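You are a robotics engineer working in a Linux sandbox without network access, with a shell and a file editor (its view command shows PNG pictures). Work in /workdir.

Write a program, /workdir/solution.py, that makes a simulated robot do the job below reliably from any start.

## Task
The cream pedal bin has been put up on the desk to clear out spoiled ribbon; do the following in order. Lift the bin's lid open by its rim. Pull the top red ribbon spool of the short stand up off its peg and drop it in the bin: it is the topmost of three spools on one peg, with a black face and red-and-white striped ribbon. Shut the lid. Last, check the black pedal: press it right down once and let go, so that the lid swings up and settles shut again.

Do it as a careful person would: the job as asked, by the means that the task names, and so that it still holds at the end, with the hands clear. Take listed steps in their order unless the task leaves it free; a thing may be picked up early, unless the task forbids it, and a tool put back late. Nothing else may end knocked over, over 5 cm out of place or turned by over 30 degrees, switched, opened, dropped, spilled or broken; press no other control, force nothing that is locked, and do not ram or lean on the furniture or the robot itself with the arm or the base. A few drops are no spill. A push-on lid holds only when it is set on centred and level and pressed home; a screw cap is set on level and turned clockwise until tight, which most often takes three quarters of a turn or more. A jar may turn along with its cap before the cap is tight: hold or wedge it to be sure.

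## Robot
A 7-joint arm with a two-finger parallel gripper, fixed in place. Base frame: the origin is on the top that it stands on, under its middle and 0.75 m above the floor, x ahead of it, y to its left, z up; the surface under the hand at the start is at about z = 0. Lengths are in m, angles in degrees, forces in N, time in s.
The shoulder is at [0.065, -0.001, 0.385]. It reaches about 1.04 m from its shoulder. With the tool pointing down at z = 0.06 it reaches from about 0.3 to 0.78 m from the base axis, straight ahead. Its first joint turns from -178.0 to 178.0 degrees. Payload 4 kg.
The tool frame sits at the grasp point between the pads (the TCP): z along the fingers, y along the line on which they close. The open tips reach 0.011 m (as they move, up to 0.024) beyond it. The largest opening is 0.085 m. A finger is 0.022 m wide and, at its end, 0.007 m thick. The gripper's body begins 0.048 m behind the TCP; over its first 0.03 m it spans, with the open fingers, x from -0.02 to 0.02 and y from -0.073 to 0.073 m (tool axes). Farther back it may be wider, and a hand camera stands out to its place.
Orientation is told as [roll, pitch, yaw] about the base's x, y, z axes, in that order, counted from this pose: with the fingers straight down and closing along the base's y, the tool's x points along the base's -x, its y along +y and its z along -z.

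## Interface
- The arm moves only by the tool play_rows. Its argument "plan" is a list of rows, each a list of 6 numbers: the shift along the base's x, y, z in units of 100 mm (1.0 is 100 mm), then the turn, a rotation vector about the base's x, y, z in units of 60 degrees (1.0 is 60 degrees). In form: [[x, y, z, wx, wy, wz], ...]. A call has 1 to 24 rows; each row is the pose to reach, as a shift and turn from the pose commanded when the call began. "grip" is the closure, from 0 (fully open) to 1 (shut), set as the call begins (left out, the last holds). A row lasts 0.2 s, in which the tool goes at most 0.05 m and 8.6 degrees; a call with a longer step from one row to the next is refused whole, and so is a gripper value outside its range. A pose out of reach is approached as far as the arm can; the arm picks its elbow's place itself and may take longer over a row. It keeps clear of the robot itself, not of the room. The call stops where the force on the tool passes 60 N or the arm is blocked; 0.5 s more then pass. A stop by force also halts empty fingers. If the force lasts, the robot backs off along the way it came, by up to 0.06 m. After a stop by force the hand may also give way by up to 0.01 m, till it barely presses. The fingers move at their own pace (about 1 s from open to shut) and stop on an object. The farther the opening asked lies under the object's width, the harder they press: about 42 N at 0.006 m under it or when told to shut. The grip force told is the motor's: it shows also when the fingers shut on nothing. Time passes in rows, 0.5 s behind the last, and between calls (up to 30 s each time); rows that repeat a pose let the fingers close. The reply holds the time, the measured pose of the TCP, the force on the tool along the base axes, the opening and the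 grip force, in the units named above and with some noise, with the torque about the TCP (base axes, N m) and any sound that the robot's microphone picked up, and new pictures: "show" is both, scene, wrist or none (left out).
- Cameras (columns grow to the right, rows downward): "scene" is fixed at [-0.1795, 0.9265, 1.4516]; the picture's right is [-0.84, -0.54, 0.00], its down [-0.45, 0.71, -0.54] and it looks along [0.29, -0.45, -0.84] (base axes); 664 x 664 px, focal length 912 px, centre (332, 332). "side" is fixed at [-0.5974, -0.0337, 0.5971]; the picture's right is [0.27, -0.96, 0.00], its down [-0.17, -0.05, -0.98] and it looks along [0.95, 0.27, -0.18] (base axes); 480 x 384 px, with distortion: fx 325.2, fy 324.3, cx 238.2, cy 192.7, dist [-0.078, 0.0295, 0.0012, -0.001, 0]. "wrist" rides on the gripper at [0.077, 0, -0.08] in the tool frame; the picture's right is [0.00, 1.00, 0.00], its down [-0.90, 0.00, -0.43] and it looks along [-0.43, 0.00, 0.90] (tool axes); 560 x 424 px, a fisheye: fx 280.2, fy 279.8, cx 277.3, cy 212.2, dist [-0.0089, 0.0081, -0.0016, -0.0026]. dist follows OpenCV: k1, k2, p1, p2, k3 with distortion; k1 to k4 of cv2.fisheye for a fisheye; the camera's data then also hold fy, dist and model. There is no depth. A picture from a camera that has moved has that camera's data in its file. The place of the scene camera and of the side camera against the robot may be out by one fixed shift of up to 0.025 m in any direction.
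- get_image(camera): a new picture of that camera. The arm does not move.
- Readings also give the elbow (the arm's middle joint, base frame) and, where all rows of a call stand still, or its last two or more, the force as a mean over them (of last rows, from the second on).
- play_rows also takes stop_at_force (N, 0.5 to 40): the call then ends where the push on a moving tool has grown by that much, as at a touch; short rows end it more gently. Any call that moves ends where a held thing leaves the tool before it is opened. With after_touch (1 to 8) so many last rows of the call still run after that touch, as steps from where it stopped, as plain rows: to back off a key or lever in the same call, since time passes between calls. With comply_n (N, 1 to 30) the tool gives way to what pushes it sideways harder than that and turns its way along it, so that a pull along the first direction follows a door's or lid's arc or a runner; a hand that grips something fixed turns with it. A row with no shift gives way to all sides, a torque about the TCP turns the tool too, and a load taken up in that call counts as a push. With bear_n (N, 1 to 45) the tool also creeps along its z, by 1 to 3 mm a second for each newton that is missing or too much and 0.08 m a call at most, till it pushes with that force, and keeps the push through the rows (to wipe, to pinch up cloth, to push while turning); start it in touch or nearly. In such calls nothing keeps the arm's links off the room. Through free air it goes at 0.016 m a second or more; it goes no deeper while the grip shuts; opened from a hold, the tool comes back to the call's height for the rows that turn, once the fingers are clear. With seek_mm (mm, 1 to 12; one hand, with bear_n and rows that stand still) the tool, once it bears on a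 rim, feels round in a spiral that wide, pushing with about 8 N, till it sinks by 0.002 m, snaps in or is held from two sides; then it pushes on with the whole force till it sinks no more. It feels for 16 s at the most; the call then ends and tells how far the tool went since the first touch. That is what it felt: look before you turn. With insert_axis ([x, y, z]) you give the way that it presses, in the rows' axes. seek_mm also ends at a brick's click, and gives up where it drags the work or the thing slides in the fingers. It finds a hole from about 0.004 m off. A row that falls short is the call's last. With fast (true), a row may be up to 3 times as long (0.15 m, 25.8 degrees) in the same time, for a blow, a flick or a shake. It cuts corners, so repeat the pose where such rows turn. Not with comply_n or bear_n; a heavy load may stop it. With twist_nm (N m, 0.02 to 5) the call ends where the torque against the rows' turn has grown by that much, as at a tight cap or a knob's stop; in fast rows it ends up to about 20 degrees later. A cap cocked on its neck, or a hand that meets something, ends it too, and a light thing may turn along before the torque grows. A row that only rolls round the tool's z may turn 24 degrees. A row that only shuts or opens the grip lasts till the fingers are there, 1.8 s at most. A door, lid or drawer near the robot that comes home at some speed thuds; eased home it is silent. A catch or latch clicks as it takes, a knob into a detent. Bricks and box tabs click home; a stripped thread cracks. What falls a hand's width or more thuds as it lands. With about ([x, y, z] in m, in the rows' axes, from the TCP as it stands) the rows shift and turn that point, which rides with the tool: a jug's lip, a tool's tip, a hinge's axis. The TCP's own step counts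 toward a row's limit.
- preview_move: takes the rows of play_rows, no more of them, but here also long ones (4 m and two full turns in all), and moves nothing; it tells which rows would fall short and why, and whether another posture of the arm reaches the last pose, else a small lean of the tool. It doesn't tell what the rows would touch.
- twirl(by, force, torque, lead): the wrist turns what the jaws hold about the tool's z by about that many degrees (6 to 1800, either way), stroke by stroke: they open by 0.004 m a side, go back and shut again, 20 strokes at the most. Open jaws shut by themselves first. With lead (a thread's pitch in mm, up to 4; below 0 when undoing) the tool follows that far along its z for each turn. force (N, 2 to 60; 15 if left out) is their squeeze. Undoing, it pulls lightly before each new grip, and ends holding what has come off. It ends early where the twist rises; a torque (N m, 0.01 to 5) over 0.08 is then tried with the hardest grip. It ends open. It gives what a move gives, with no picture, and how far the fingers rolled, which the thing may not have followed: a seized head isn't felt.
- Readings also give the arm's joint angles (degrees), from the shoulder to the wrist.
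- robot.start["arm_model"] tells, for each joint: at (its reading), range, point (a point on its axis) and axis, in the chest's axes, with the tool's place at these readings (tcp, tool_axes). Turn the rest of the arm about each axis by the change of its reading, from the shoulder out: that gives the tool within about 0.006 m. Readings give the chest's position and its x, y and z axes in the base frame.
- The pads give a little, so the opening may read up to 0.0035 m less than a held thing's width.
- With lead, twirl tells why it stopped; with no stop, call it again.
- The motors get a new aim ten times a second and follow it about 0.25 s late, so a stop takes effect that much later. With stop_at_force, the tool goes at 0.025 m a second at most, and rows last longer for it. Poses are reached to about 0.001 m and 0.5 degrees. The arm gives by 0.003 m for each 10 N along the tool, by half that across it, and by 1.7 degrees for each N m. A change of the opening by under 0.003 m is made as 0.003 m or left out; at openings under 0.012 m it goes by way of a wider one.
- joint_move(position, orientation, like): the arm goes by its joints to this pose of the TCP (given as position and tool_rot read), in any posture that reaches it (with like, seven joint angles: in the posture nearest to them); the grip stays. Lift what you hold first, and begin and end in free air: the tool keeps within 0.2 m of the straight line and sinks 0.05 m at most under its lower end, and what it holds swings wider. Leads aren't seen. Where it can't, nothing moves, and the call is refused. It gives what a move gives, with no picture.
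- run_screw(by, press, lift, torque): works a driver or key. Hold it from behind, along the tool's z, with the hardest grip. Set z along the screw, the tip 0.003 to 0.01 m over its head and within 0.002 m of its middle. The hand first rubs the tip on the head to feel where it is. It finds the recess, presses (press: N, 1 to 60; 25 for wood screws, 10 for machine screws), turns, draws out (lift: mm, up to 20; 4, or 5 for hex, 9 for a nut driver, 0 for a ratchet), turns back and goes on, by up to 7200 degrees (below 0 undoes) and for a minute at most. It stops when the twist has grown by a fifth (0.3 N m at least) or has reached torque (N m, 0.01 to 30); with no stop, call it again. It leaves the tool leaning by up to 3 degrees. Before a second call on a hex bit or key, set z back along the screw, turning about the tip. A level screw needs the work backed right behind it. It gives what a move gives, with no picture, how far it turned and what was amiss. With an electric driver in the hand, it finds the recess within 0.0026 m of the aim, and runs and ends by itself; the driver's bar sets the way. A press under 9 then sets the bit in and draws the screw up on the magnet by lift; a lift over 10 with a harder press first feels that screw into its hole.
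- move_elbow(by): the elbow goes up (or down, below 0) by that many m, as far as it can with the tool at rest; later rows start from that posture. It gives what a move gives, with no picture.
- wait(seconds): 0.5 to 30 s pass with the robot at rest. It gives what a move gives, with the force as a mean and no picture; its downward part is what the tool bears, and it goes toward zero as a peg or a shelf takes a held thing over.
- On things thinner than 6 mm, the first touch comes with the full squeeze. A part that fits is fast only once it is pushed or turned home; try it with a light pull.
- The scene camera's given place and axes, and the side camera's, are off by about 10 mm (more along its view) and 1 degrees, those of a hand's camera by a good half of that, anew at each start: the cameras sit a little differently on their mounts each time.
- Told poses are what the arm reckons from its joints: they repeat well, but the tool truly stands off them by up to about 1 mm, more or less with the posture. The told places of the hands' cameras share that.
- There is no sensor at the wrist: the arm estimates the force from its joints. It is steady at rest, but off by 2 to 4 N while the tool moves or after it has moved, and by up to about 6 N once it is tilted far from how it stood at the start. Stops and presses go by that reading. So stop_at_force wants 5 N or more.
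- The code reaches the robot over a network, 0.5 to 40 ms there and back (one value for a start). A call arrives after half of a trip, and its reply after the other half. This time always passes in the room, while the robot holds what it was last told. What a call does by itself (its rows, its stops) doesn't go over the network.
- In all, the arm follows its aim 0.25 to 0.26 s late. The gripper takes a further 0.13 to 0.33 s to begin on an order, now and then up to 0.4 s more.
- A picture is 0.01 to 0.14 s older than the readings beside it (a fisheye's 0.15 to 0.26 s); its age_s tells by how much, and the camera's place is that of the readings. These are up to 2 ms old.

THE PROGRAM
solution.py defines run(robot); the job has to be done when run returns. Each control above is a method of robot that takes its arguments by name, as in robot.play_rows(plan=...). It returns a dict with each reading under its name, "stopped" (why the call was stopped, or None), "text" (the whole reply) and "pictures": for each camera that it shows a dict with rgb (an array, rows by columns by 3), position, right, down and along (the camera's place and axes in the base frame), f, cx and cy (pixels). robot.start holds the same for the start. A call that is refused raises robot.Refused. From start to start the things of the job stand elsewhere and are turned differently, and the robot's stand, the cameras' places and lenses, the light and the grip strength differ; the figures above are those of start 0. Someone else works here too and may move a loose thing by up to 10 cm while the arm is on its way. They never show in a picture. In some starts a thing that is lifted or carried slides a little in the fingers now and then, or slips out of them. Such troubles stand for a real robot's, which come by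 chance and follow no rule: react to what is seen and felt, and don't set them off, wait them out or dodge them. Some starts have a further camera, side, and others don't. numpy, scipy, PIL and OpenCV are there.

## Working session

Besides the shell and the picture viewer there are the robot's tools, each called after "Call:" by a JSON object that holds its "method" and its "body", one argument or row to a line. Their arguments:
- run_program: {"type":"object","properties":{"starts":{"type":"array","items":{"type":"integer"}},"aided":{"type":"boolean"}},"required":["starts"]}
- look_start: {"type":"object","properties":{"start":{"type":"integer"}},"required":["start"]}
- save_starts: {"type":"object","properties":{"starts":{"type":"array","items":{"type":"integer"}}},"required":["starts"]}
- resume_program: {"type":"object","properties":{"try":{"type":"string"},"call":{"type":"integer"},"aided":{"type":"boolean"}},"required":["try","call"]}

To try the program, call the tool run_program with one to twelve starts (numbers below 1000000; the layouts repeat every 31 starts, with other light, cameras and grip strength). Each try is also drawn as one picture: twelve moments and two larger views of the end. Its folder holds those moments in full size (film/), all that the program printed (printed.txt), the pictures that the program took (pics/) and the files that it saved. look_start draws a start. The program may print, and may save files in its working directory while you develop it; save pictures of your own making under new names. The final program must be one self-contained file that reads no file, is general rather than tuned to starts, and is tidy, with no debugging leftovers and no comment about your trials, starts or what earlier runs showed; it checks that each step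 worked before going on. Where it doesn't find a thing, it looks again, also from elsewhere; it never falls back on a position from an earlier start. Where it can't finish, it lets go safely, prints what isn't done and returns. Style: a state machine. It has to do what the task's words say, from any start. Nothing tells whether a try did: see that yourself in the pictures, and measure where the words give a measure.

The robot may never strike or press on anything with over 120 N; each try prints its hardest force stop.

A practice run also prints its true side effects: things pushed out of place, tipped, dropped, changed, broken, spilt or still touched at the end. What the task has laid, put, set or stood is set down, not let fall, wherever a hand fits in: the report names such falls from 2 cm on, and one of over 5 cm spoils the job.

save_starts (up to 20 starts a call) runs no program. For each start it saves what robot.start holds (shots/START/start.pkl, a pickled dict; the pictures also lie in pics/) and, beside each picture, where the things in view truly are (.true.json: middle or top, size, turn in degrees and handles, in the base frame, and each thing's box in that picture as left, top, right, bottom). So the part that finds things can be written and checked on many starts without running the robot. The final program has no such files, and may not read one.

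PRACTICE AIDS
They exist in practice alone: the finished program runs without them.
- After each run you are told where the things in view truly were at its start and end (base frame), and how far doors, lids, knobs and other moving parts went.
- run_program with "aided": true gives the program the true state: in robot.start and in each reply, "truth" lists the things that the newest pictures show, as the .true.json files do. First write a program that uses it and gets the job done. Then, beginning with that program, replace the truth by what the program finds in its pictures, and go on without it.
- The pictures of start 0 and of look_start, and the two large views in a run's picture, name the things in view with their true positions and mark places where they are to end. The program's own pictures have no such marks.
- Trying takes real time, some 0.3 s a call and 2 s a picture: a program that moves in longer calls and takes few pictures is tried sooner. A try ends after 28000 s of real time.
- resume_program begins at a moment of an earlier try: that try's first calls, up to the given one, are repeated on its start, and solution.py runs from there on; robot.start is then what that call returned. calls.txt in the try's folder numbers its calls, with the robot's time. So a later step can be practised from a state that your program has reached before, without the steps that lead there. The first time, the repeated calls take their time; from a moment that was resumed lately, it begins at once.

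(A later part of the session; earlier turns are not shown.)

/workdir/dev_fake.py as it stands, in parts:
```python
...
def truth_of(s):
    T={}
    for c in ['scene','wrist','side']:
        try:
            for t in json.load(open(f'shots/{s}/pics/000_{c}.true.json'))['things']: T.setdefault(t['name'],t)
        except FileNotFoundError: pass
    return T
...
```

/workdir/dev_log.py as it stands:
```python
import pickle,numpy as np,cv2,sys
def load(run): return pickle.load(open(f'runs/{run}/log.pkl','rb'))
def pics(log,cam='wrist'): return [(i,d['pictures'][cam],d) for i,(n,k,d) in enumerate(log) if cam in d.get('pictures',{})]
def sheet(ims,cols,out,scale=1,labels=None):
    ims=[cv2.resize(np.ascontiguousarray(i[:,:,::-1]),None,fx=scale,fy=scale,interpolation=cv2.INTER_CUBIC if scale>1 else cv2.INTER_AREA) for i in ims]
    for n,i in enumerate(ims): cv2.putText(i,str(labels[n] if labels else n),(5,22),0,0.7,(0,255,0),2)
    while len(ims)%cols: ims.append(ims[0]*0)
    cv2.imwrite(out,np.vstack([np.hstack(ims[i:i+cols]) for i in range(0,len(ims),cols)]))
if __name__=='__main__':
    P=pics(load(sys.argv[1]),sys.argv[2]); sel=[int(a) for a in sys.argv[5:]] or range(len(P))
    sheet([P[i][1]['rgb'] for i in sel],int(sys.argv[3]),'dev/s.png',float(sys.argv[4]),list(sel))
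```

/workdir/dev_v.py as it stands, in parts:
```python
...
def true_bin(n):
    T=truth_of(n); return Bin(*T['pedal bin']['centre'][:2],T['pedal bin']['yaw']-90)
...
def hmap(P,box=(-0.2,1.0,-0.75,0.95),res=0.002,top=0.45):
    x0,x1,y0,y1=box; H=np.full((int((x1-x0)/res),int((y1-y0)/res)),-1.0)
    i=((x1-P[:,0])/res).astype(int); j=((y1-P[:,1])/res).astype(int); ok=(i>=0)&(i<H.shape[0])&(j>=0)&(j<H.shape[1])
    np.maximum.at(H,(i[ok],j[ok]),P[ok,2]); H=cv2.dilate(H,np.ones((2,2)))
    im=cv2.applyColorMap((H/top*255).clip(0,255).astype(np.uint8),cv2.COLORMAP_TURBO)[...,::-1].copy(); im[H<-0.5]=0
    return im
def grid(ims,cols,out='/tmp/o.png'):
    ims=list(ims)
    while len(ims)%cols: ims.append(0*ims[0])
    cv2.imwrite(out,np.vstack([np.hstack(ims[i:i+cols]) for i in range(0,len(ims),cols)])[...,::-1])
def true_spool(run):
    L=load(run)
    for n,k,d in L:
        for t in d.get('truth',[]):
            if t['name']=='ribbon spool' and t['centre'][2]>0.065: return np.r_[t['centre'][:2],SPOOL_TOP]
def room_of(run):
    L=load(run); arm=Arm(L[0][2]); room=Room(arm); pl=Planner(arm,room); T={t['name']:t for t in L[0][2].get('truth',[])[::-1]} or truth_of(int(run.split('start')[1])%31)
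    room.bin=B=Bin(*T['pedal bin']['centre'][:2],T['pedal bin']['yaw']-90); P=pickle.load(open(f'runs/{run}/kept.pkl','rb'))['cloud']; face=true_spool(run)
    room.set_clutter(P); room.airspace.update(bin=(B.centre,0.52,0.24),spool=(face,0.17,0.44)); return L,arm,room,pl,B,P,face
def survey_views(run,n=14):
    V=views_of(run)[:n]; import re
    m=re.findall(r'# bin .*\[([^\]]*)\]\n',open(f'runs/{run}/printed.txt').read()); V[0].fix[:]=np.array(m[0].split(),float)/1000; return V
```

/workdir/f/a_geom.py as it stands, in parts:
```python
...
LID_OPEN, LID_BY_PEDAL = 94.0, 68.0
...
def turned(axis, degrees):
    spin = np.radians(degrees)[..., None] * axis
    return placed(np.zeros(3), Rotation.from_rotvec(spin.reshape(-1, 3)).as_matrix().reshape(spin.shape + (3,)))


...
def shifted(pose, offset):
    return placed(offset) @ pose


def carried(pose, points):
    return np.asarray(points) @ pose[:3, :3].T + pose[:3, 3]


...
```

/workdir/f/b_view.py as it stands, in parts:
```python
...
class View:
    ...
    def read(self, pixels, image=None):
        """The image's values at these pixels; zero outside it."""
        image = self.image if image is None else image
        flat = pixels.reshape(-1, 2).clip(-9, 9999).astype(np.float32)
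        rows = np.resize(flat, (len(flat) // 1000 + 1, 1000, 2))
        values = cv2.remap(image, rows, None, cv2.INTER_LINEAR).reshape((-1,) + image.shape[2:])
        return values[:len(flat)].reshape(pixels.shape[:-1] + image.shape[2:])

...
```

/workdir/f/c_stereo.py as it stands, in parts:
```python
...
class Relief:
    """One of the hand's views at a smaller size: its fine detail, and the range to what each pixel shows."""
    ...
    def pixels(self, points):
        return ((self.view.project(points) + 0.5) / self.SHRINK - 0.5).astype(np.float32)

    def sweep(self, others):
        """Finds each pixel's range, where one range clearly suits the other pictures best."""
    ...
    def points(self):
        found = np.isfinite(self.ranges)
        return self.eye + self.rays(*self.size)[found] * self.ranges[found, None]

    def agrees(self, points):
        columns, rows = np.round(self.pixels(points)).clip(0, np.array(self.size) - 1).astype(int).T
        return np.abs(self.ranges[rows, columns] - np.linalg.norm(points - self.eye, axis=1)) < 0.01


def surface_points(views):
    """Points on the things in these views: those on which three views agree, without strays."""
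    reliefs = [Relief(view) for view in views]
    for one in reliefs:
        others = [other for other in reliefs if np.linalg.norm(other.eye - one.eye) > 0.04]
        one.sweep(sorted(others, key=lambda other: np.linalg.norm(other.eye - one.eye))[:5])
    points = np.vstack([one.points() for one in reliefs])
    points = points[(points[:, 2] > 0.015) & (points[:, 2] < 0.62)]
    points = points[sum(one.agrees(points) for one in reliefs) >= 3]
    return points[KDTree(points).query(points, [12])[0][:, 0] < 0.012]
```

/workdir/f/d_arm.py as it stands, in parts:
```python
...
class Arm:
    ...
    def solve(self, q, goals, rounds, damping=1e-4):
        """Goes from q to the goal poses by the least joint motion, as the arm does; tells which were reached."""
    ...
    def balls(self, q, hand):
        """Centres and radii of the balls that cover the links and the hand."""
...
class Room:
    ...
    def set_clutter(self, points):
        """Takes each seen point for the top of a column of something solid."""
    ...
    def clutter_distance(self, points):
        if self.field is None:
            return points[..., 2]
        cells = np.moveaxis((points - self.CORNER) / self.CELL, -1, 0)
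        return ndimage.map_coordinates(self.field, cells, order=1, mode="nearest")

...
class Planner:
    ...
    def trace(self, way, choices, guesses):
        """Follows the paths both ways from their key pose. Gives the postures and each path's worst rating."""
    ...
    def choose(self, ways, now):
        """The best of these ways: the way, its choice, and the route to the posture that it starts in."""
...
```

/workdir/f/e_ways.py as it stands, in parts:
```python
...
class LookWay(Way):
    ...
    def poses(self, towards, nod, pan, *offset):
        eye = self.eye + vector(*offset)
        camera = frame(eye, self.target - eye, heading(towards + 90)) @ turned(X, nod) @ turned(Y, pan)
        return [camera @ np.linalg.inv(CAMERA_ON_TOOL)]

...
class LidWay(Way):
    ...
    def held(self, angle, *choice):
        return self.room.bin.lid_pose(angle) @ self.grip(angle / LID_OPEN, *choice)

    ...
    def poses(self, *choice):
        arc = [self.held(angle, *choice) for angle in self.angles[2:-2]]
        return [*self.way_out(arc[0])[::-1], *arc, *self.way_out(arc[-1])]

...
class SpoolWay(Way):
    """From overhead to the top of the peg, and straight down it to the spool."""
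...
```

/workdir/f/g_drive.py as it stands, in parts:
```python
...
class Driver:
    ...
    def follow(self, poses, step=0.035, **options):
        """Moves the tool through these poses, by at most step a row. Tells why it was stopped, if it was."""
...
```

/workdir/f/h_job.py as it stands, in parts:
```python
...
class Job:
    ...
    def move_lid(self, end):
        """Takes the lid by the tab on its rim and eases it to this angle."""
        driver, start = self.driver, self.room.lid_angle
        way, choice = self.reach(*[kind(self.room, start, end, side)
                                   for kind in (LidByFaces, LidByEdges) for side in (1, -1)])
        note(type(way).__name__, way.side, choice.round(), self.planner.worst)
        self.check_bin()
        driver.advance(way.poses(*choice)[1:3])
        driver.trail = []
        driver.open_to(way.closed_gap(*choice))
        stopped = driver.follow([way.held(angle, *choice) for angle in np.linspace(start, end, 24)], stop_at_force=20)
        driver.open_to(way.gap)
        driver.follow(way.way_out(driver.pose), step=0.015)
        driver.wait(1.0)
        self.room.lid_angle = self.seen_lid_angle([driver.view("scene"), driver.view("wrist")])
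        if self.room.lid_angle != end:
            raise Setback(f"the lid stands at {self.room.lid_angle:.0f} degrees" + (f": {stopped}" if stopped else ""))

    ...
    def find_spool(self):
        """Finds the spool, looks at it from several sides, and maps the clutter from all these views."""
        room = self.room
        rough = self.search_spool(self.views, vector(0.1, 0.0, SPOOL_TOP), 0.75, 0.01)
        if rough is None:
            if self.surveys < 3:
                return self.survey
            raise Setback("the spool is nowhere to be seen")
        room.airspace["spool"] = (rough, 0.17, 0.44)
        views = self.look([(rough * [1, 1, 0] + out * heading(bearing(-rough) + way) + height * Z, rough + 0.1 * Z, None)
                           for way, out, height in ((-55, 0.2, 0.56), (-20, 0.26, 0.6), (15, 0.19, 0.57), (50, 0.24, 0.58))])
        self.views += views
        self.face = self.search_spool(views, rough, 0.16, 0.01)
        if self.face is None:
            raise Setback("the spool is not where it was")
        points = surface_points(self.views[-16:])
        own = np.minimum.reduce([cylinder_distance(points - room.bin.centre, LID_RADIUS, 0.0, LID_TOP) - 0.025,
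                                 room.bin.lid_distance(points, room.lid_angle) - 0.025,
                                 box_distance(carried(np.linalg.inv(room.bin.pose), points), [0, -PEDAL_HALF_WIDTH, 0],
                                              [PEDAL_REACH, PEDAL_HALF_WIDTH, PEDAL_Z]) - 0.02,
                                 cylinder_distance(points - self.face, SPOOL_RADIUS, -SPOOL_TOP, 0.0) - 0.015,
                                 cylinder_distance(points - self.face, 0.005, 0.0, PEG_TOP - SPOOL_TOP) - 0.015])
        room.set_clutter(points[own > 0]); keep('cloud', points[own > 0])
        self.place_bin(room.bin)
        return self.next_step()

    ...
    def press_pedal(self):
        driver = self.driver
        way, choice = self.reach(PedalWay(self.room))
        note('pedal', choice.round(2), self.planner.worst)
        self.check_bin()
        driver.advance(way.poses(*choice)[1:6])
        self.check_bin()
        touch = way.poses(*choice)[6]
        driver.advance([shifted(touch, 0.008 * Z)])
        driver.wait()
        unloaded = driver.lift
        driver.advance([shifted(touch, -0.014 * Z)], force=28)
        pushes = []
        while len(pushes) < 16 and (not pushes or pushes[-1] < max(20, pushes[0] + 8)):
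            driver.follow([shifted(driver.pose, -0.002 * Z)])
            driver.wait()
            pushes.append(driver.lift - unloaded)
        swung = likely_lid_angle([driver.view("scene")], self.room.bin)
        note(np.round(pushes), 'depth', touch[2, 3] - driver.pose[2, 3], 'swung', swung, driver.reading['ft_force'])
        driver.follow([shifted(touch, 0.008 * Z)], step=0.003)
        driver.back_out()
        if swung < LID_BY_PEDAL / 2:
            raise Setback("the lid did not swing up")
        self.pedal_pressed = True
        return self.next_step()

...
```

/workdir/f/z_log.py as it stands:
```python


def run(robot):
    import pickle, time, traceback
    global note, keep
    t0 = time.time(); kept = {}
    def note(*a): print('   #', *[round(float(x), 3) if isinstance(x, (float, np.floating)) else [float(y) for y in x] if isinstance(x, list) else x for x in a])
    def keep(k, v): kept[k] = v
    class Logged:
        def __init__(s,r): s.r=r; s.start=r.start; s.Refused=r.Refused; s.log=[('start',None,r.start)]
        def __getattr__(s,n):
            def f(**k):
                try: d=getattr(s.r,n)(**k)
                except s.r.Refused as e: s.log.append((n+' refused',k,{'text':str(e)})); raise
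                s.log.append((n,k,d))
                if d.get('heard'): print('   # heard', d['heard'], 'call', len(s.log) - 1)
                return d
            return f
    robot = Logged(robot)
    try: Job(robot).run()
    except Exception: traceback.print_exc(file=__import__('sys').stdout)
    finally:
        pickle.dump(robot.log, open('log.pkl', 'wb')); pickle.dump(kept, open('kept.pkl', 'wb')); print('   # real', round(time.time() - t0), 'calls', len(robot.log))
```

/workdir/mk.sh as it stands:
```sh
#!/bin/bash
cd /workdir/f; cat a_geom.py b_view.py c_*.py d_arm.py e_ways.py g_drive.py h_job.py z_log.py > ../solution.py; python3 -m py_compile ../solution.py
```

View /tmp/o.png

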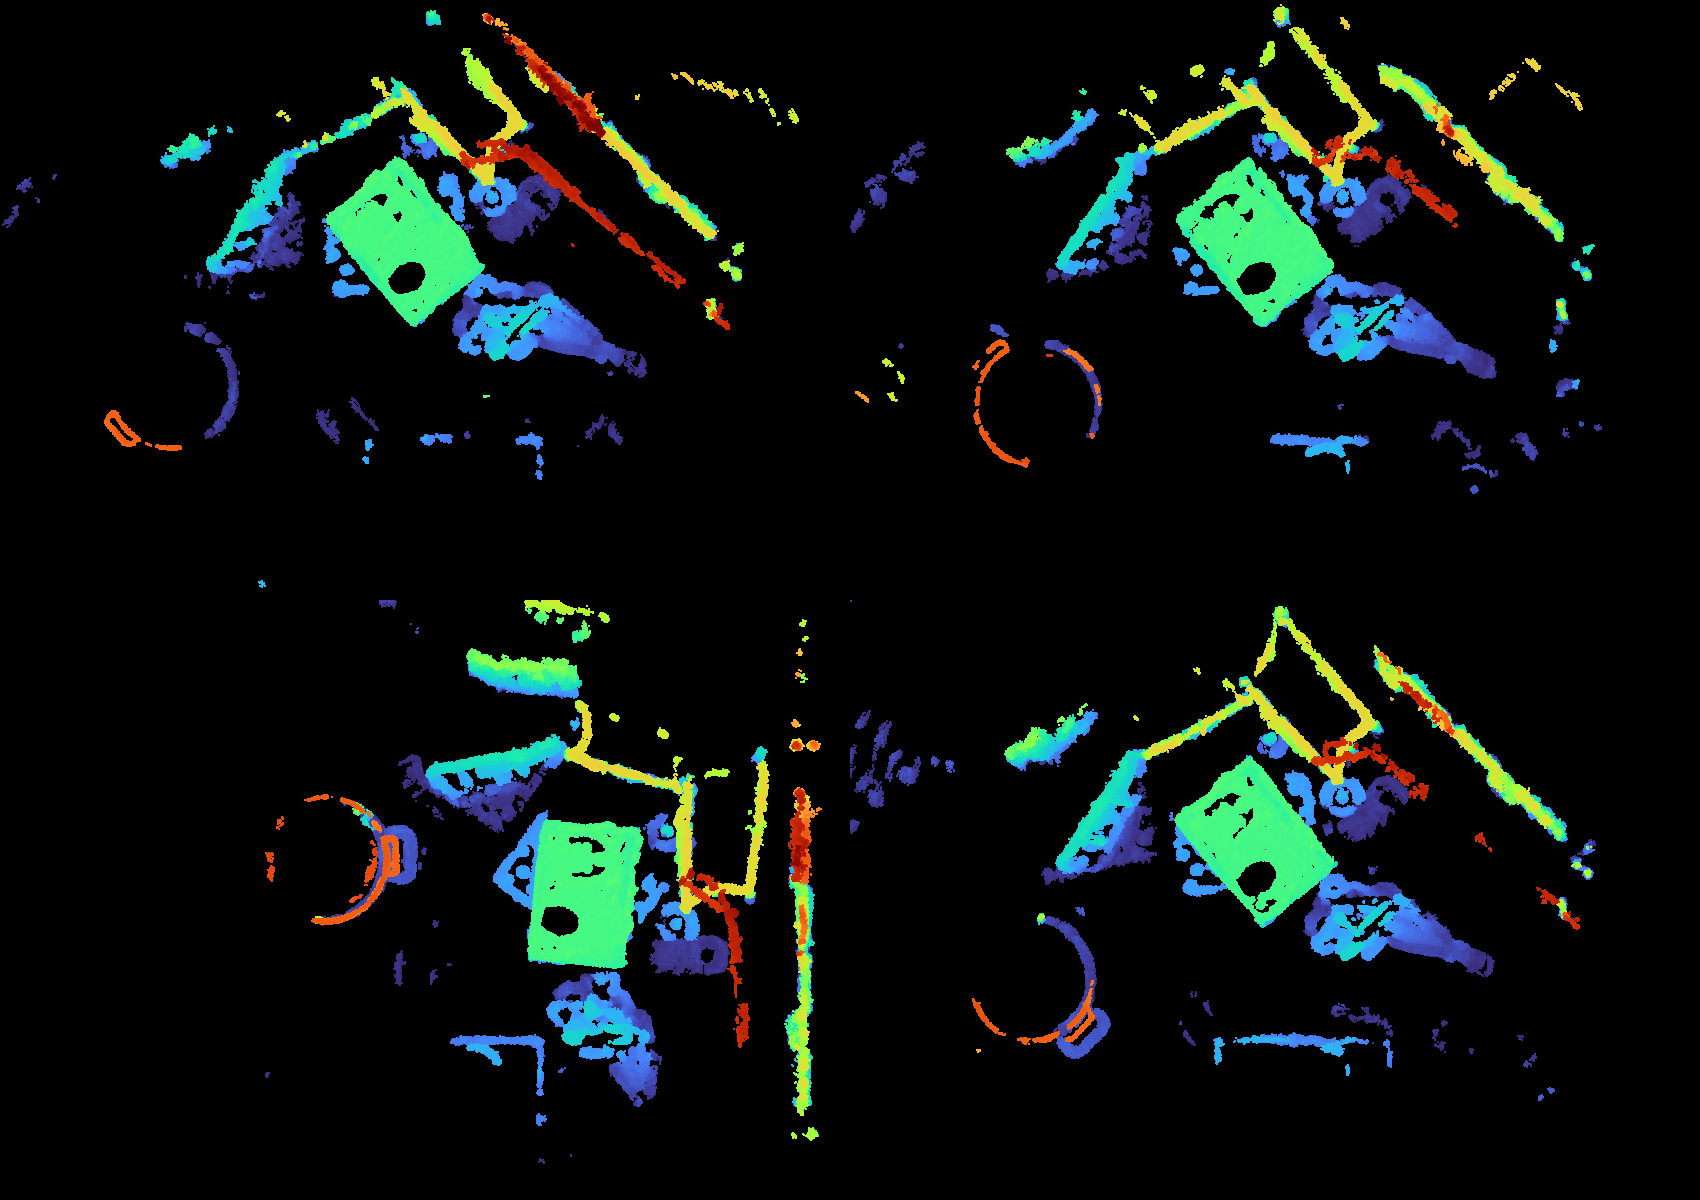

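```bash
cd /workdir && export OMP_NUM_THREADS=1; cat > /tmp/t10.py <<'E'
exec(open('dev_v.py').read())
from multiprocessing import Pool
def f(run):
    V=survey_views(run); reliefs = [Relief(view) for view in V]
    for one in reliefs:
        others = [other for other in reliefs if np.linalg.norm(other.eye - one.eye) > 0.04]
        one.sweep(sorted(others, key=lambda other: np.linalg.norm(other.eye - one.eye))[:5])
    P = np.vstack([one.points() for one in reliefs]); P = P[(P[:, 2] > 0.015) & (P[:, 2] < 0.62)]
    s=sum(one.agrees(P) for one in reliefs); P=P[s>=3]; s=s[s>=3]; veto=0
    for o in reliefs:
        c,r=np.round(o.pixels(P)).clip(0, np.array(o.size) - 1).astype(int).T; veto=veto+(o.ranges[r,c]-np.linalg.norm(P-o.eye,axis=1)>0.04)
    T=KDTree(P); d12=T.query(P,[12])[0][:,0]; d40=T.query(P,[40])[0][:,0]; d100=T.query(P,[100])[0][:,0]
    n=int(run.split('start')[1]); face=true_spool(run); D=carried(np.linalg.inv(shifted(turned(Z,truth_of(n%31)['ribbon spool']['yaw']+180),face*[1,1,0])),P); B=true_bin(n%31)
    boom=(D[:,2]>0.36)&(D[:,2]<0.44)&(D[:,1]>-0.19)&(D[:,1]<0.0)&(D[:,0]<0.12)&(D[:,0]>-0.5)
    stray=(D[:,2]>0.1)&(D[:,1]>0.6)&(np.linalg.norm((P-B.centre)[:,:2],axis=1)>0.17) | (D[:,2]>0.3)&(D[:,1]>0.03)&(np.linalg.norm((P-B.centre)[:,:2],axis=1)>0.17)&(np.linalg.norm(P[:,:2],axis=1)<0.85)
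    cells=lambda m: len(np.unique((P[m]/0.02).astype(int),axis=0))
    return run+' '+' '.join('%s:%d/%d'%(k,cells(boom&m),cells(stray&m)) for k,m in dict(all=s>0,d12=d12<0.012,d40=d40<0.015,d100=d100<0.025,v0=veto==0,v1=s-veto>=3,v2=s-veto>=2,v2d40=(s-veto>=2)&(d40<0.015),s4=s>=4).items())
print('\n'.join(Pool(2).map(f,('013_start8','013_start2','013_start5','013_start3'))))
E
python3 /tmp/t10.py
```

```text
013_start8 all:144/7 d12:133/1 d40:132/0 d100:134/0 v0:134/5 v1:136/5 v2:141/6 v2d40:131/0 s4:91/0
013_start2 all:84/24 d12:83/16 d40:73/16 d100:79/0 v0:78/23 v1:80/23 v2:82/23 v2d40:73/16 s4:61/1
013_start5 all:94/2 d12:92/0 d40:92/0 d100:92/0 v0:90/2 v1:91/2 v2:93/2 v2d40:92/0 s4:68/0
013_start3 all:84/5 d12:83/2 d40:80/0 d100:81/0 v0:80/5 v1:81/5 v2:84/5 v2d40:80/0 s4:47/0
```

```bash
cd /workdir && export OMP_NUM_THREADS=1; cat > /tmp/t11.py <<'E'
exec(open('dev_v.py').read())
np.set_printoptions(suppress=True,linewidth=200)
ims=[]
for run in ('013_start8','013_start2','013_start5','013_start3'):
    L,arm,room,pl,B,P,face=room_of(run); P=P[KDTree(P).query(P,[100])[0][:,0]<0.025]; room.set_clutter(P); room.lid_angle=94; w=SpoolWay(room,face); q=np.radians(L[0][2]['joint angles'])
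    w,c,r=pl.choose([w],q); tr,_=pl.trace(w,c[None],r[-1][None]); T=w.poses(*c); print(run,c.round(2),'%.2f'%pl.worst)
    q=r[-1]; out=''
    for k,t in enumerate(T):
        q=arm.solve(q[None],t,5)[0][0]; ce,ra=arm.balls(q[None],w.hand if k>5 else w.laden_hand); d=room.clutter_distance(ce[0])-ra; i=d.argmin(); out+=' k%d b%d %.0f'%(k,i-12,d[i]*1000)
    print(out)
    im=hmap(P[P[:,2]<0.22],(face[0]-0.15,face[0]+0.15,face[1]-0.15,face[1]+0.15),0.00075,0.22); px=lambda p:(int((face[1]+0.15-p[1])/0.00075),int((face[0]+0.15-p[0])/0.00075))
    cv2.circle(im,px(face),int(0.034/0.00075),(255,255,255),1)
    for p,rr in zip(ce[0][-8:],ra[-8:]): cv2.circle(im,px(p),int(rr/0.00075),(255,0,255),1)
    ims.append(im[:399,:399])
grid(ims,4)
E
python3 /tmp/t11.py
```

```text
013_start8 [-316.74   46.21    0.09   -0.15   -0.15] 0.75
 k0 b14 116 k1 b14 78 k2 b14 52 k3 b12 45 k4 b12 39 k5 b12 38 k6 b15 17 k7 b15 17 k8 b10 14
013_start2 [-321.3    33.77    0.06   -0.13   -0.01] 0.75
 k0 b15 176 k1 b14 129 k2 b14 94 k3 b13 74 k4 b12 56 k5 b12 41 k6 b10 16 k7 b9 14 k8 b9 14
013_start5 [-354.54   33.18    0.09   -0.02    0.15] 0.54
 k0 b16 207 k1 b14 159 k2 b13 117 k3 b12 86 k4 b13 56 k5 b12 27 k6 b15 17 k7 b3 13 k8 b10 8
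013_start3 [-314.01   45.88    0.1    -0.14   -0.14] 0.81
 k0 b15 126 k1 b14 80 k2 b13 56 k3 b12 48 k4 b14 50 k5 b13 41 k6 b10 19 k7 b10 19 k8 b11 16
```

View /tmp/o.png

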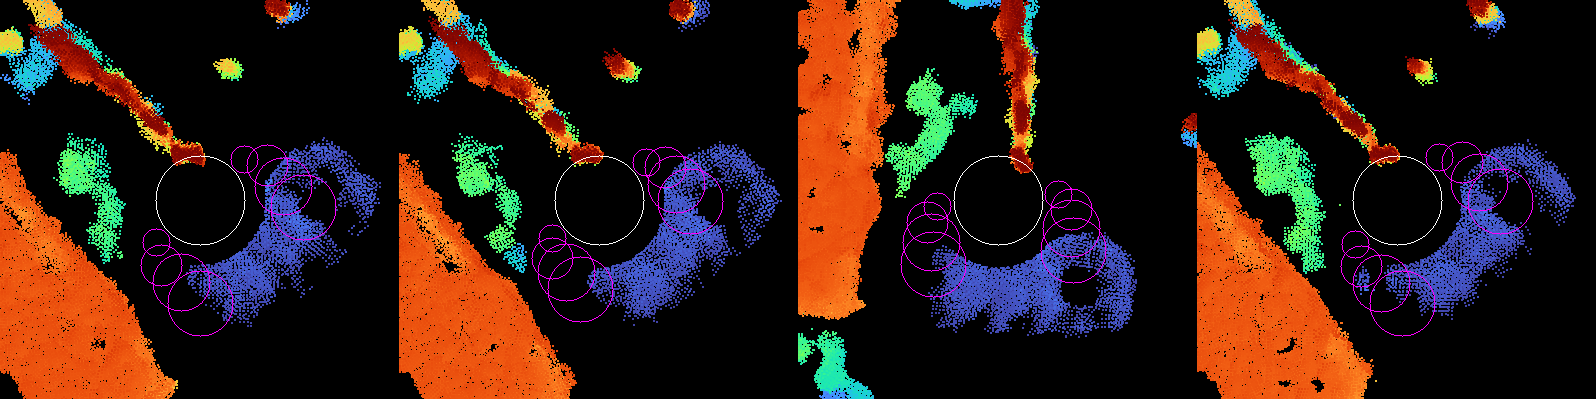

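```bash
cd /workdir && python3 - <<'E'
s=open('f/c_stereo.py').read()
s=s.replace('''    points = points[sum(one.agrees(points) for one in reliefs) >= 3]
    return points[KDTree(points).query(points, [12])[0][:, 0] < 0.012]
''','''    return points[sum(one.agrees(points) for one in reliefs) >= 3]


def without_strays(points, company):
    """The points that have so many others near them."""
    return points[KDTree(points).query(points, [company])[0][:, 0] < 0.025]
''').replace("those on which three views agree, without strays.","those on which three views agree.")
open('f/c_stereo.py','w').write(s)
s=open('f/h_job.py').read()
s=s.replace("room.set_clutter(points[own > 0]); keep('cloud', points[own > 0])","self.clutter = points[own > 0]; keep('cloud', self.clutter)\n        room.set_clutter(without_strays(self.clutter, 100))")
s=s.replace('''        stopped = driver.follow([way.held(angle, *choice) for angle in np.linspace(start, end, 24)], stop_at_force=20)
''','''        nearly = LID_OPEN - 4 if end else 4.0
        stopped = driver.follow([way.held(angle, *choice) for angle in np.linspace(start, nearly, 24)], stop_at_force=20)
        note('arc', driver.reading['ft_force'], driver.gap)
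        if not end and not stopped:
            driver.follow([way.held(-0.5, *choice)], step=0.001, stop_at_force=5)
            note('home', driver.reading['ft_force'], driver.reading['stopped'])
''')
s=s.replace("shifted(touch, -0.014 * Z)","shifted(touch, -0.02 * Z)").replace("while len(pushes) < 16 and (not pushes or pushes[-1] < max(20, pushes[0] + 8)):","while len(pushes) < 16 and (not pushes or pushes[-1] < min(min(pushes) + 11, 28)):")
open('f/h_job.py','w').write(s)
s=open('f/z_log.py').read()
s=s.replace("def note(*a): print('   #',","out = open('notes.txt', 'w'); np.set_printoptions(suppress=True)\n    def note(*a): print('   #', len(robot.log) - 1,").replace("else x for x in a])","else x for x in a], file=out, flush=True)")
s=s.replace("print('   # heard', d['heard'], 'call', len(s.log) - 1)","note('heard', d['heard'])")
s=s.replace("    robot = Logged(robot)\n","""    robot = Logged(robot)
    import builtins
    def echo(*a, **k):
        if 'file' in k: return builtins.print(*a, **k)
        builtins.print(*a, file=out, flush=True)
        if len(str(a[0])) > 12: builtins.print(len(robot.log) - 1, *a)
    globals()['print'] = echo
""")
open('f/z_log.py','w').write(s)
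s=open('dev_v.py').read().replace("runs/{run}/printed.txt","runs/{run}/notes.txt").replace("# bin .*","# \\d+ bin .*"); open('dev_v.py','w').write(s)
E
./mk.sh
```

```text
(no output)
```

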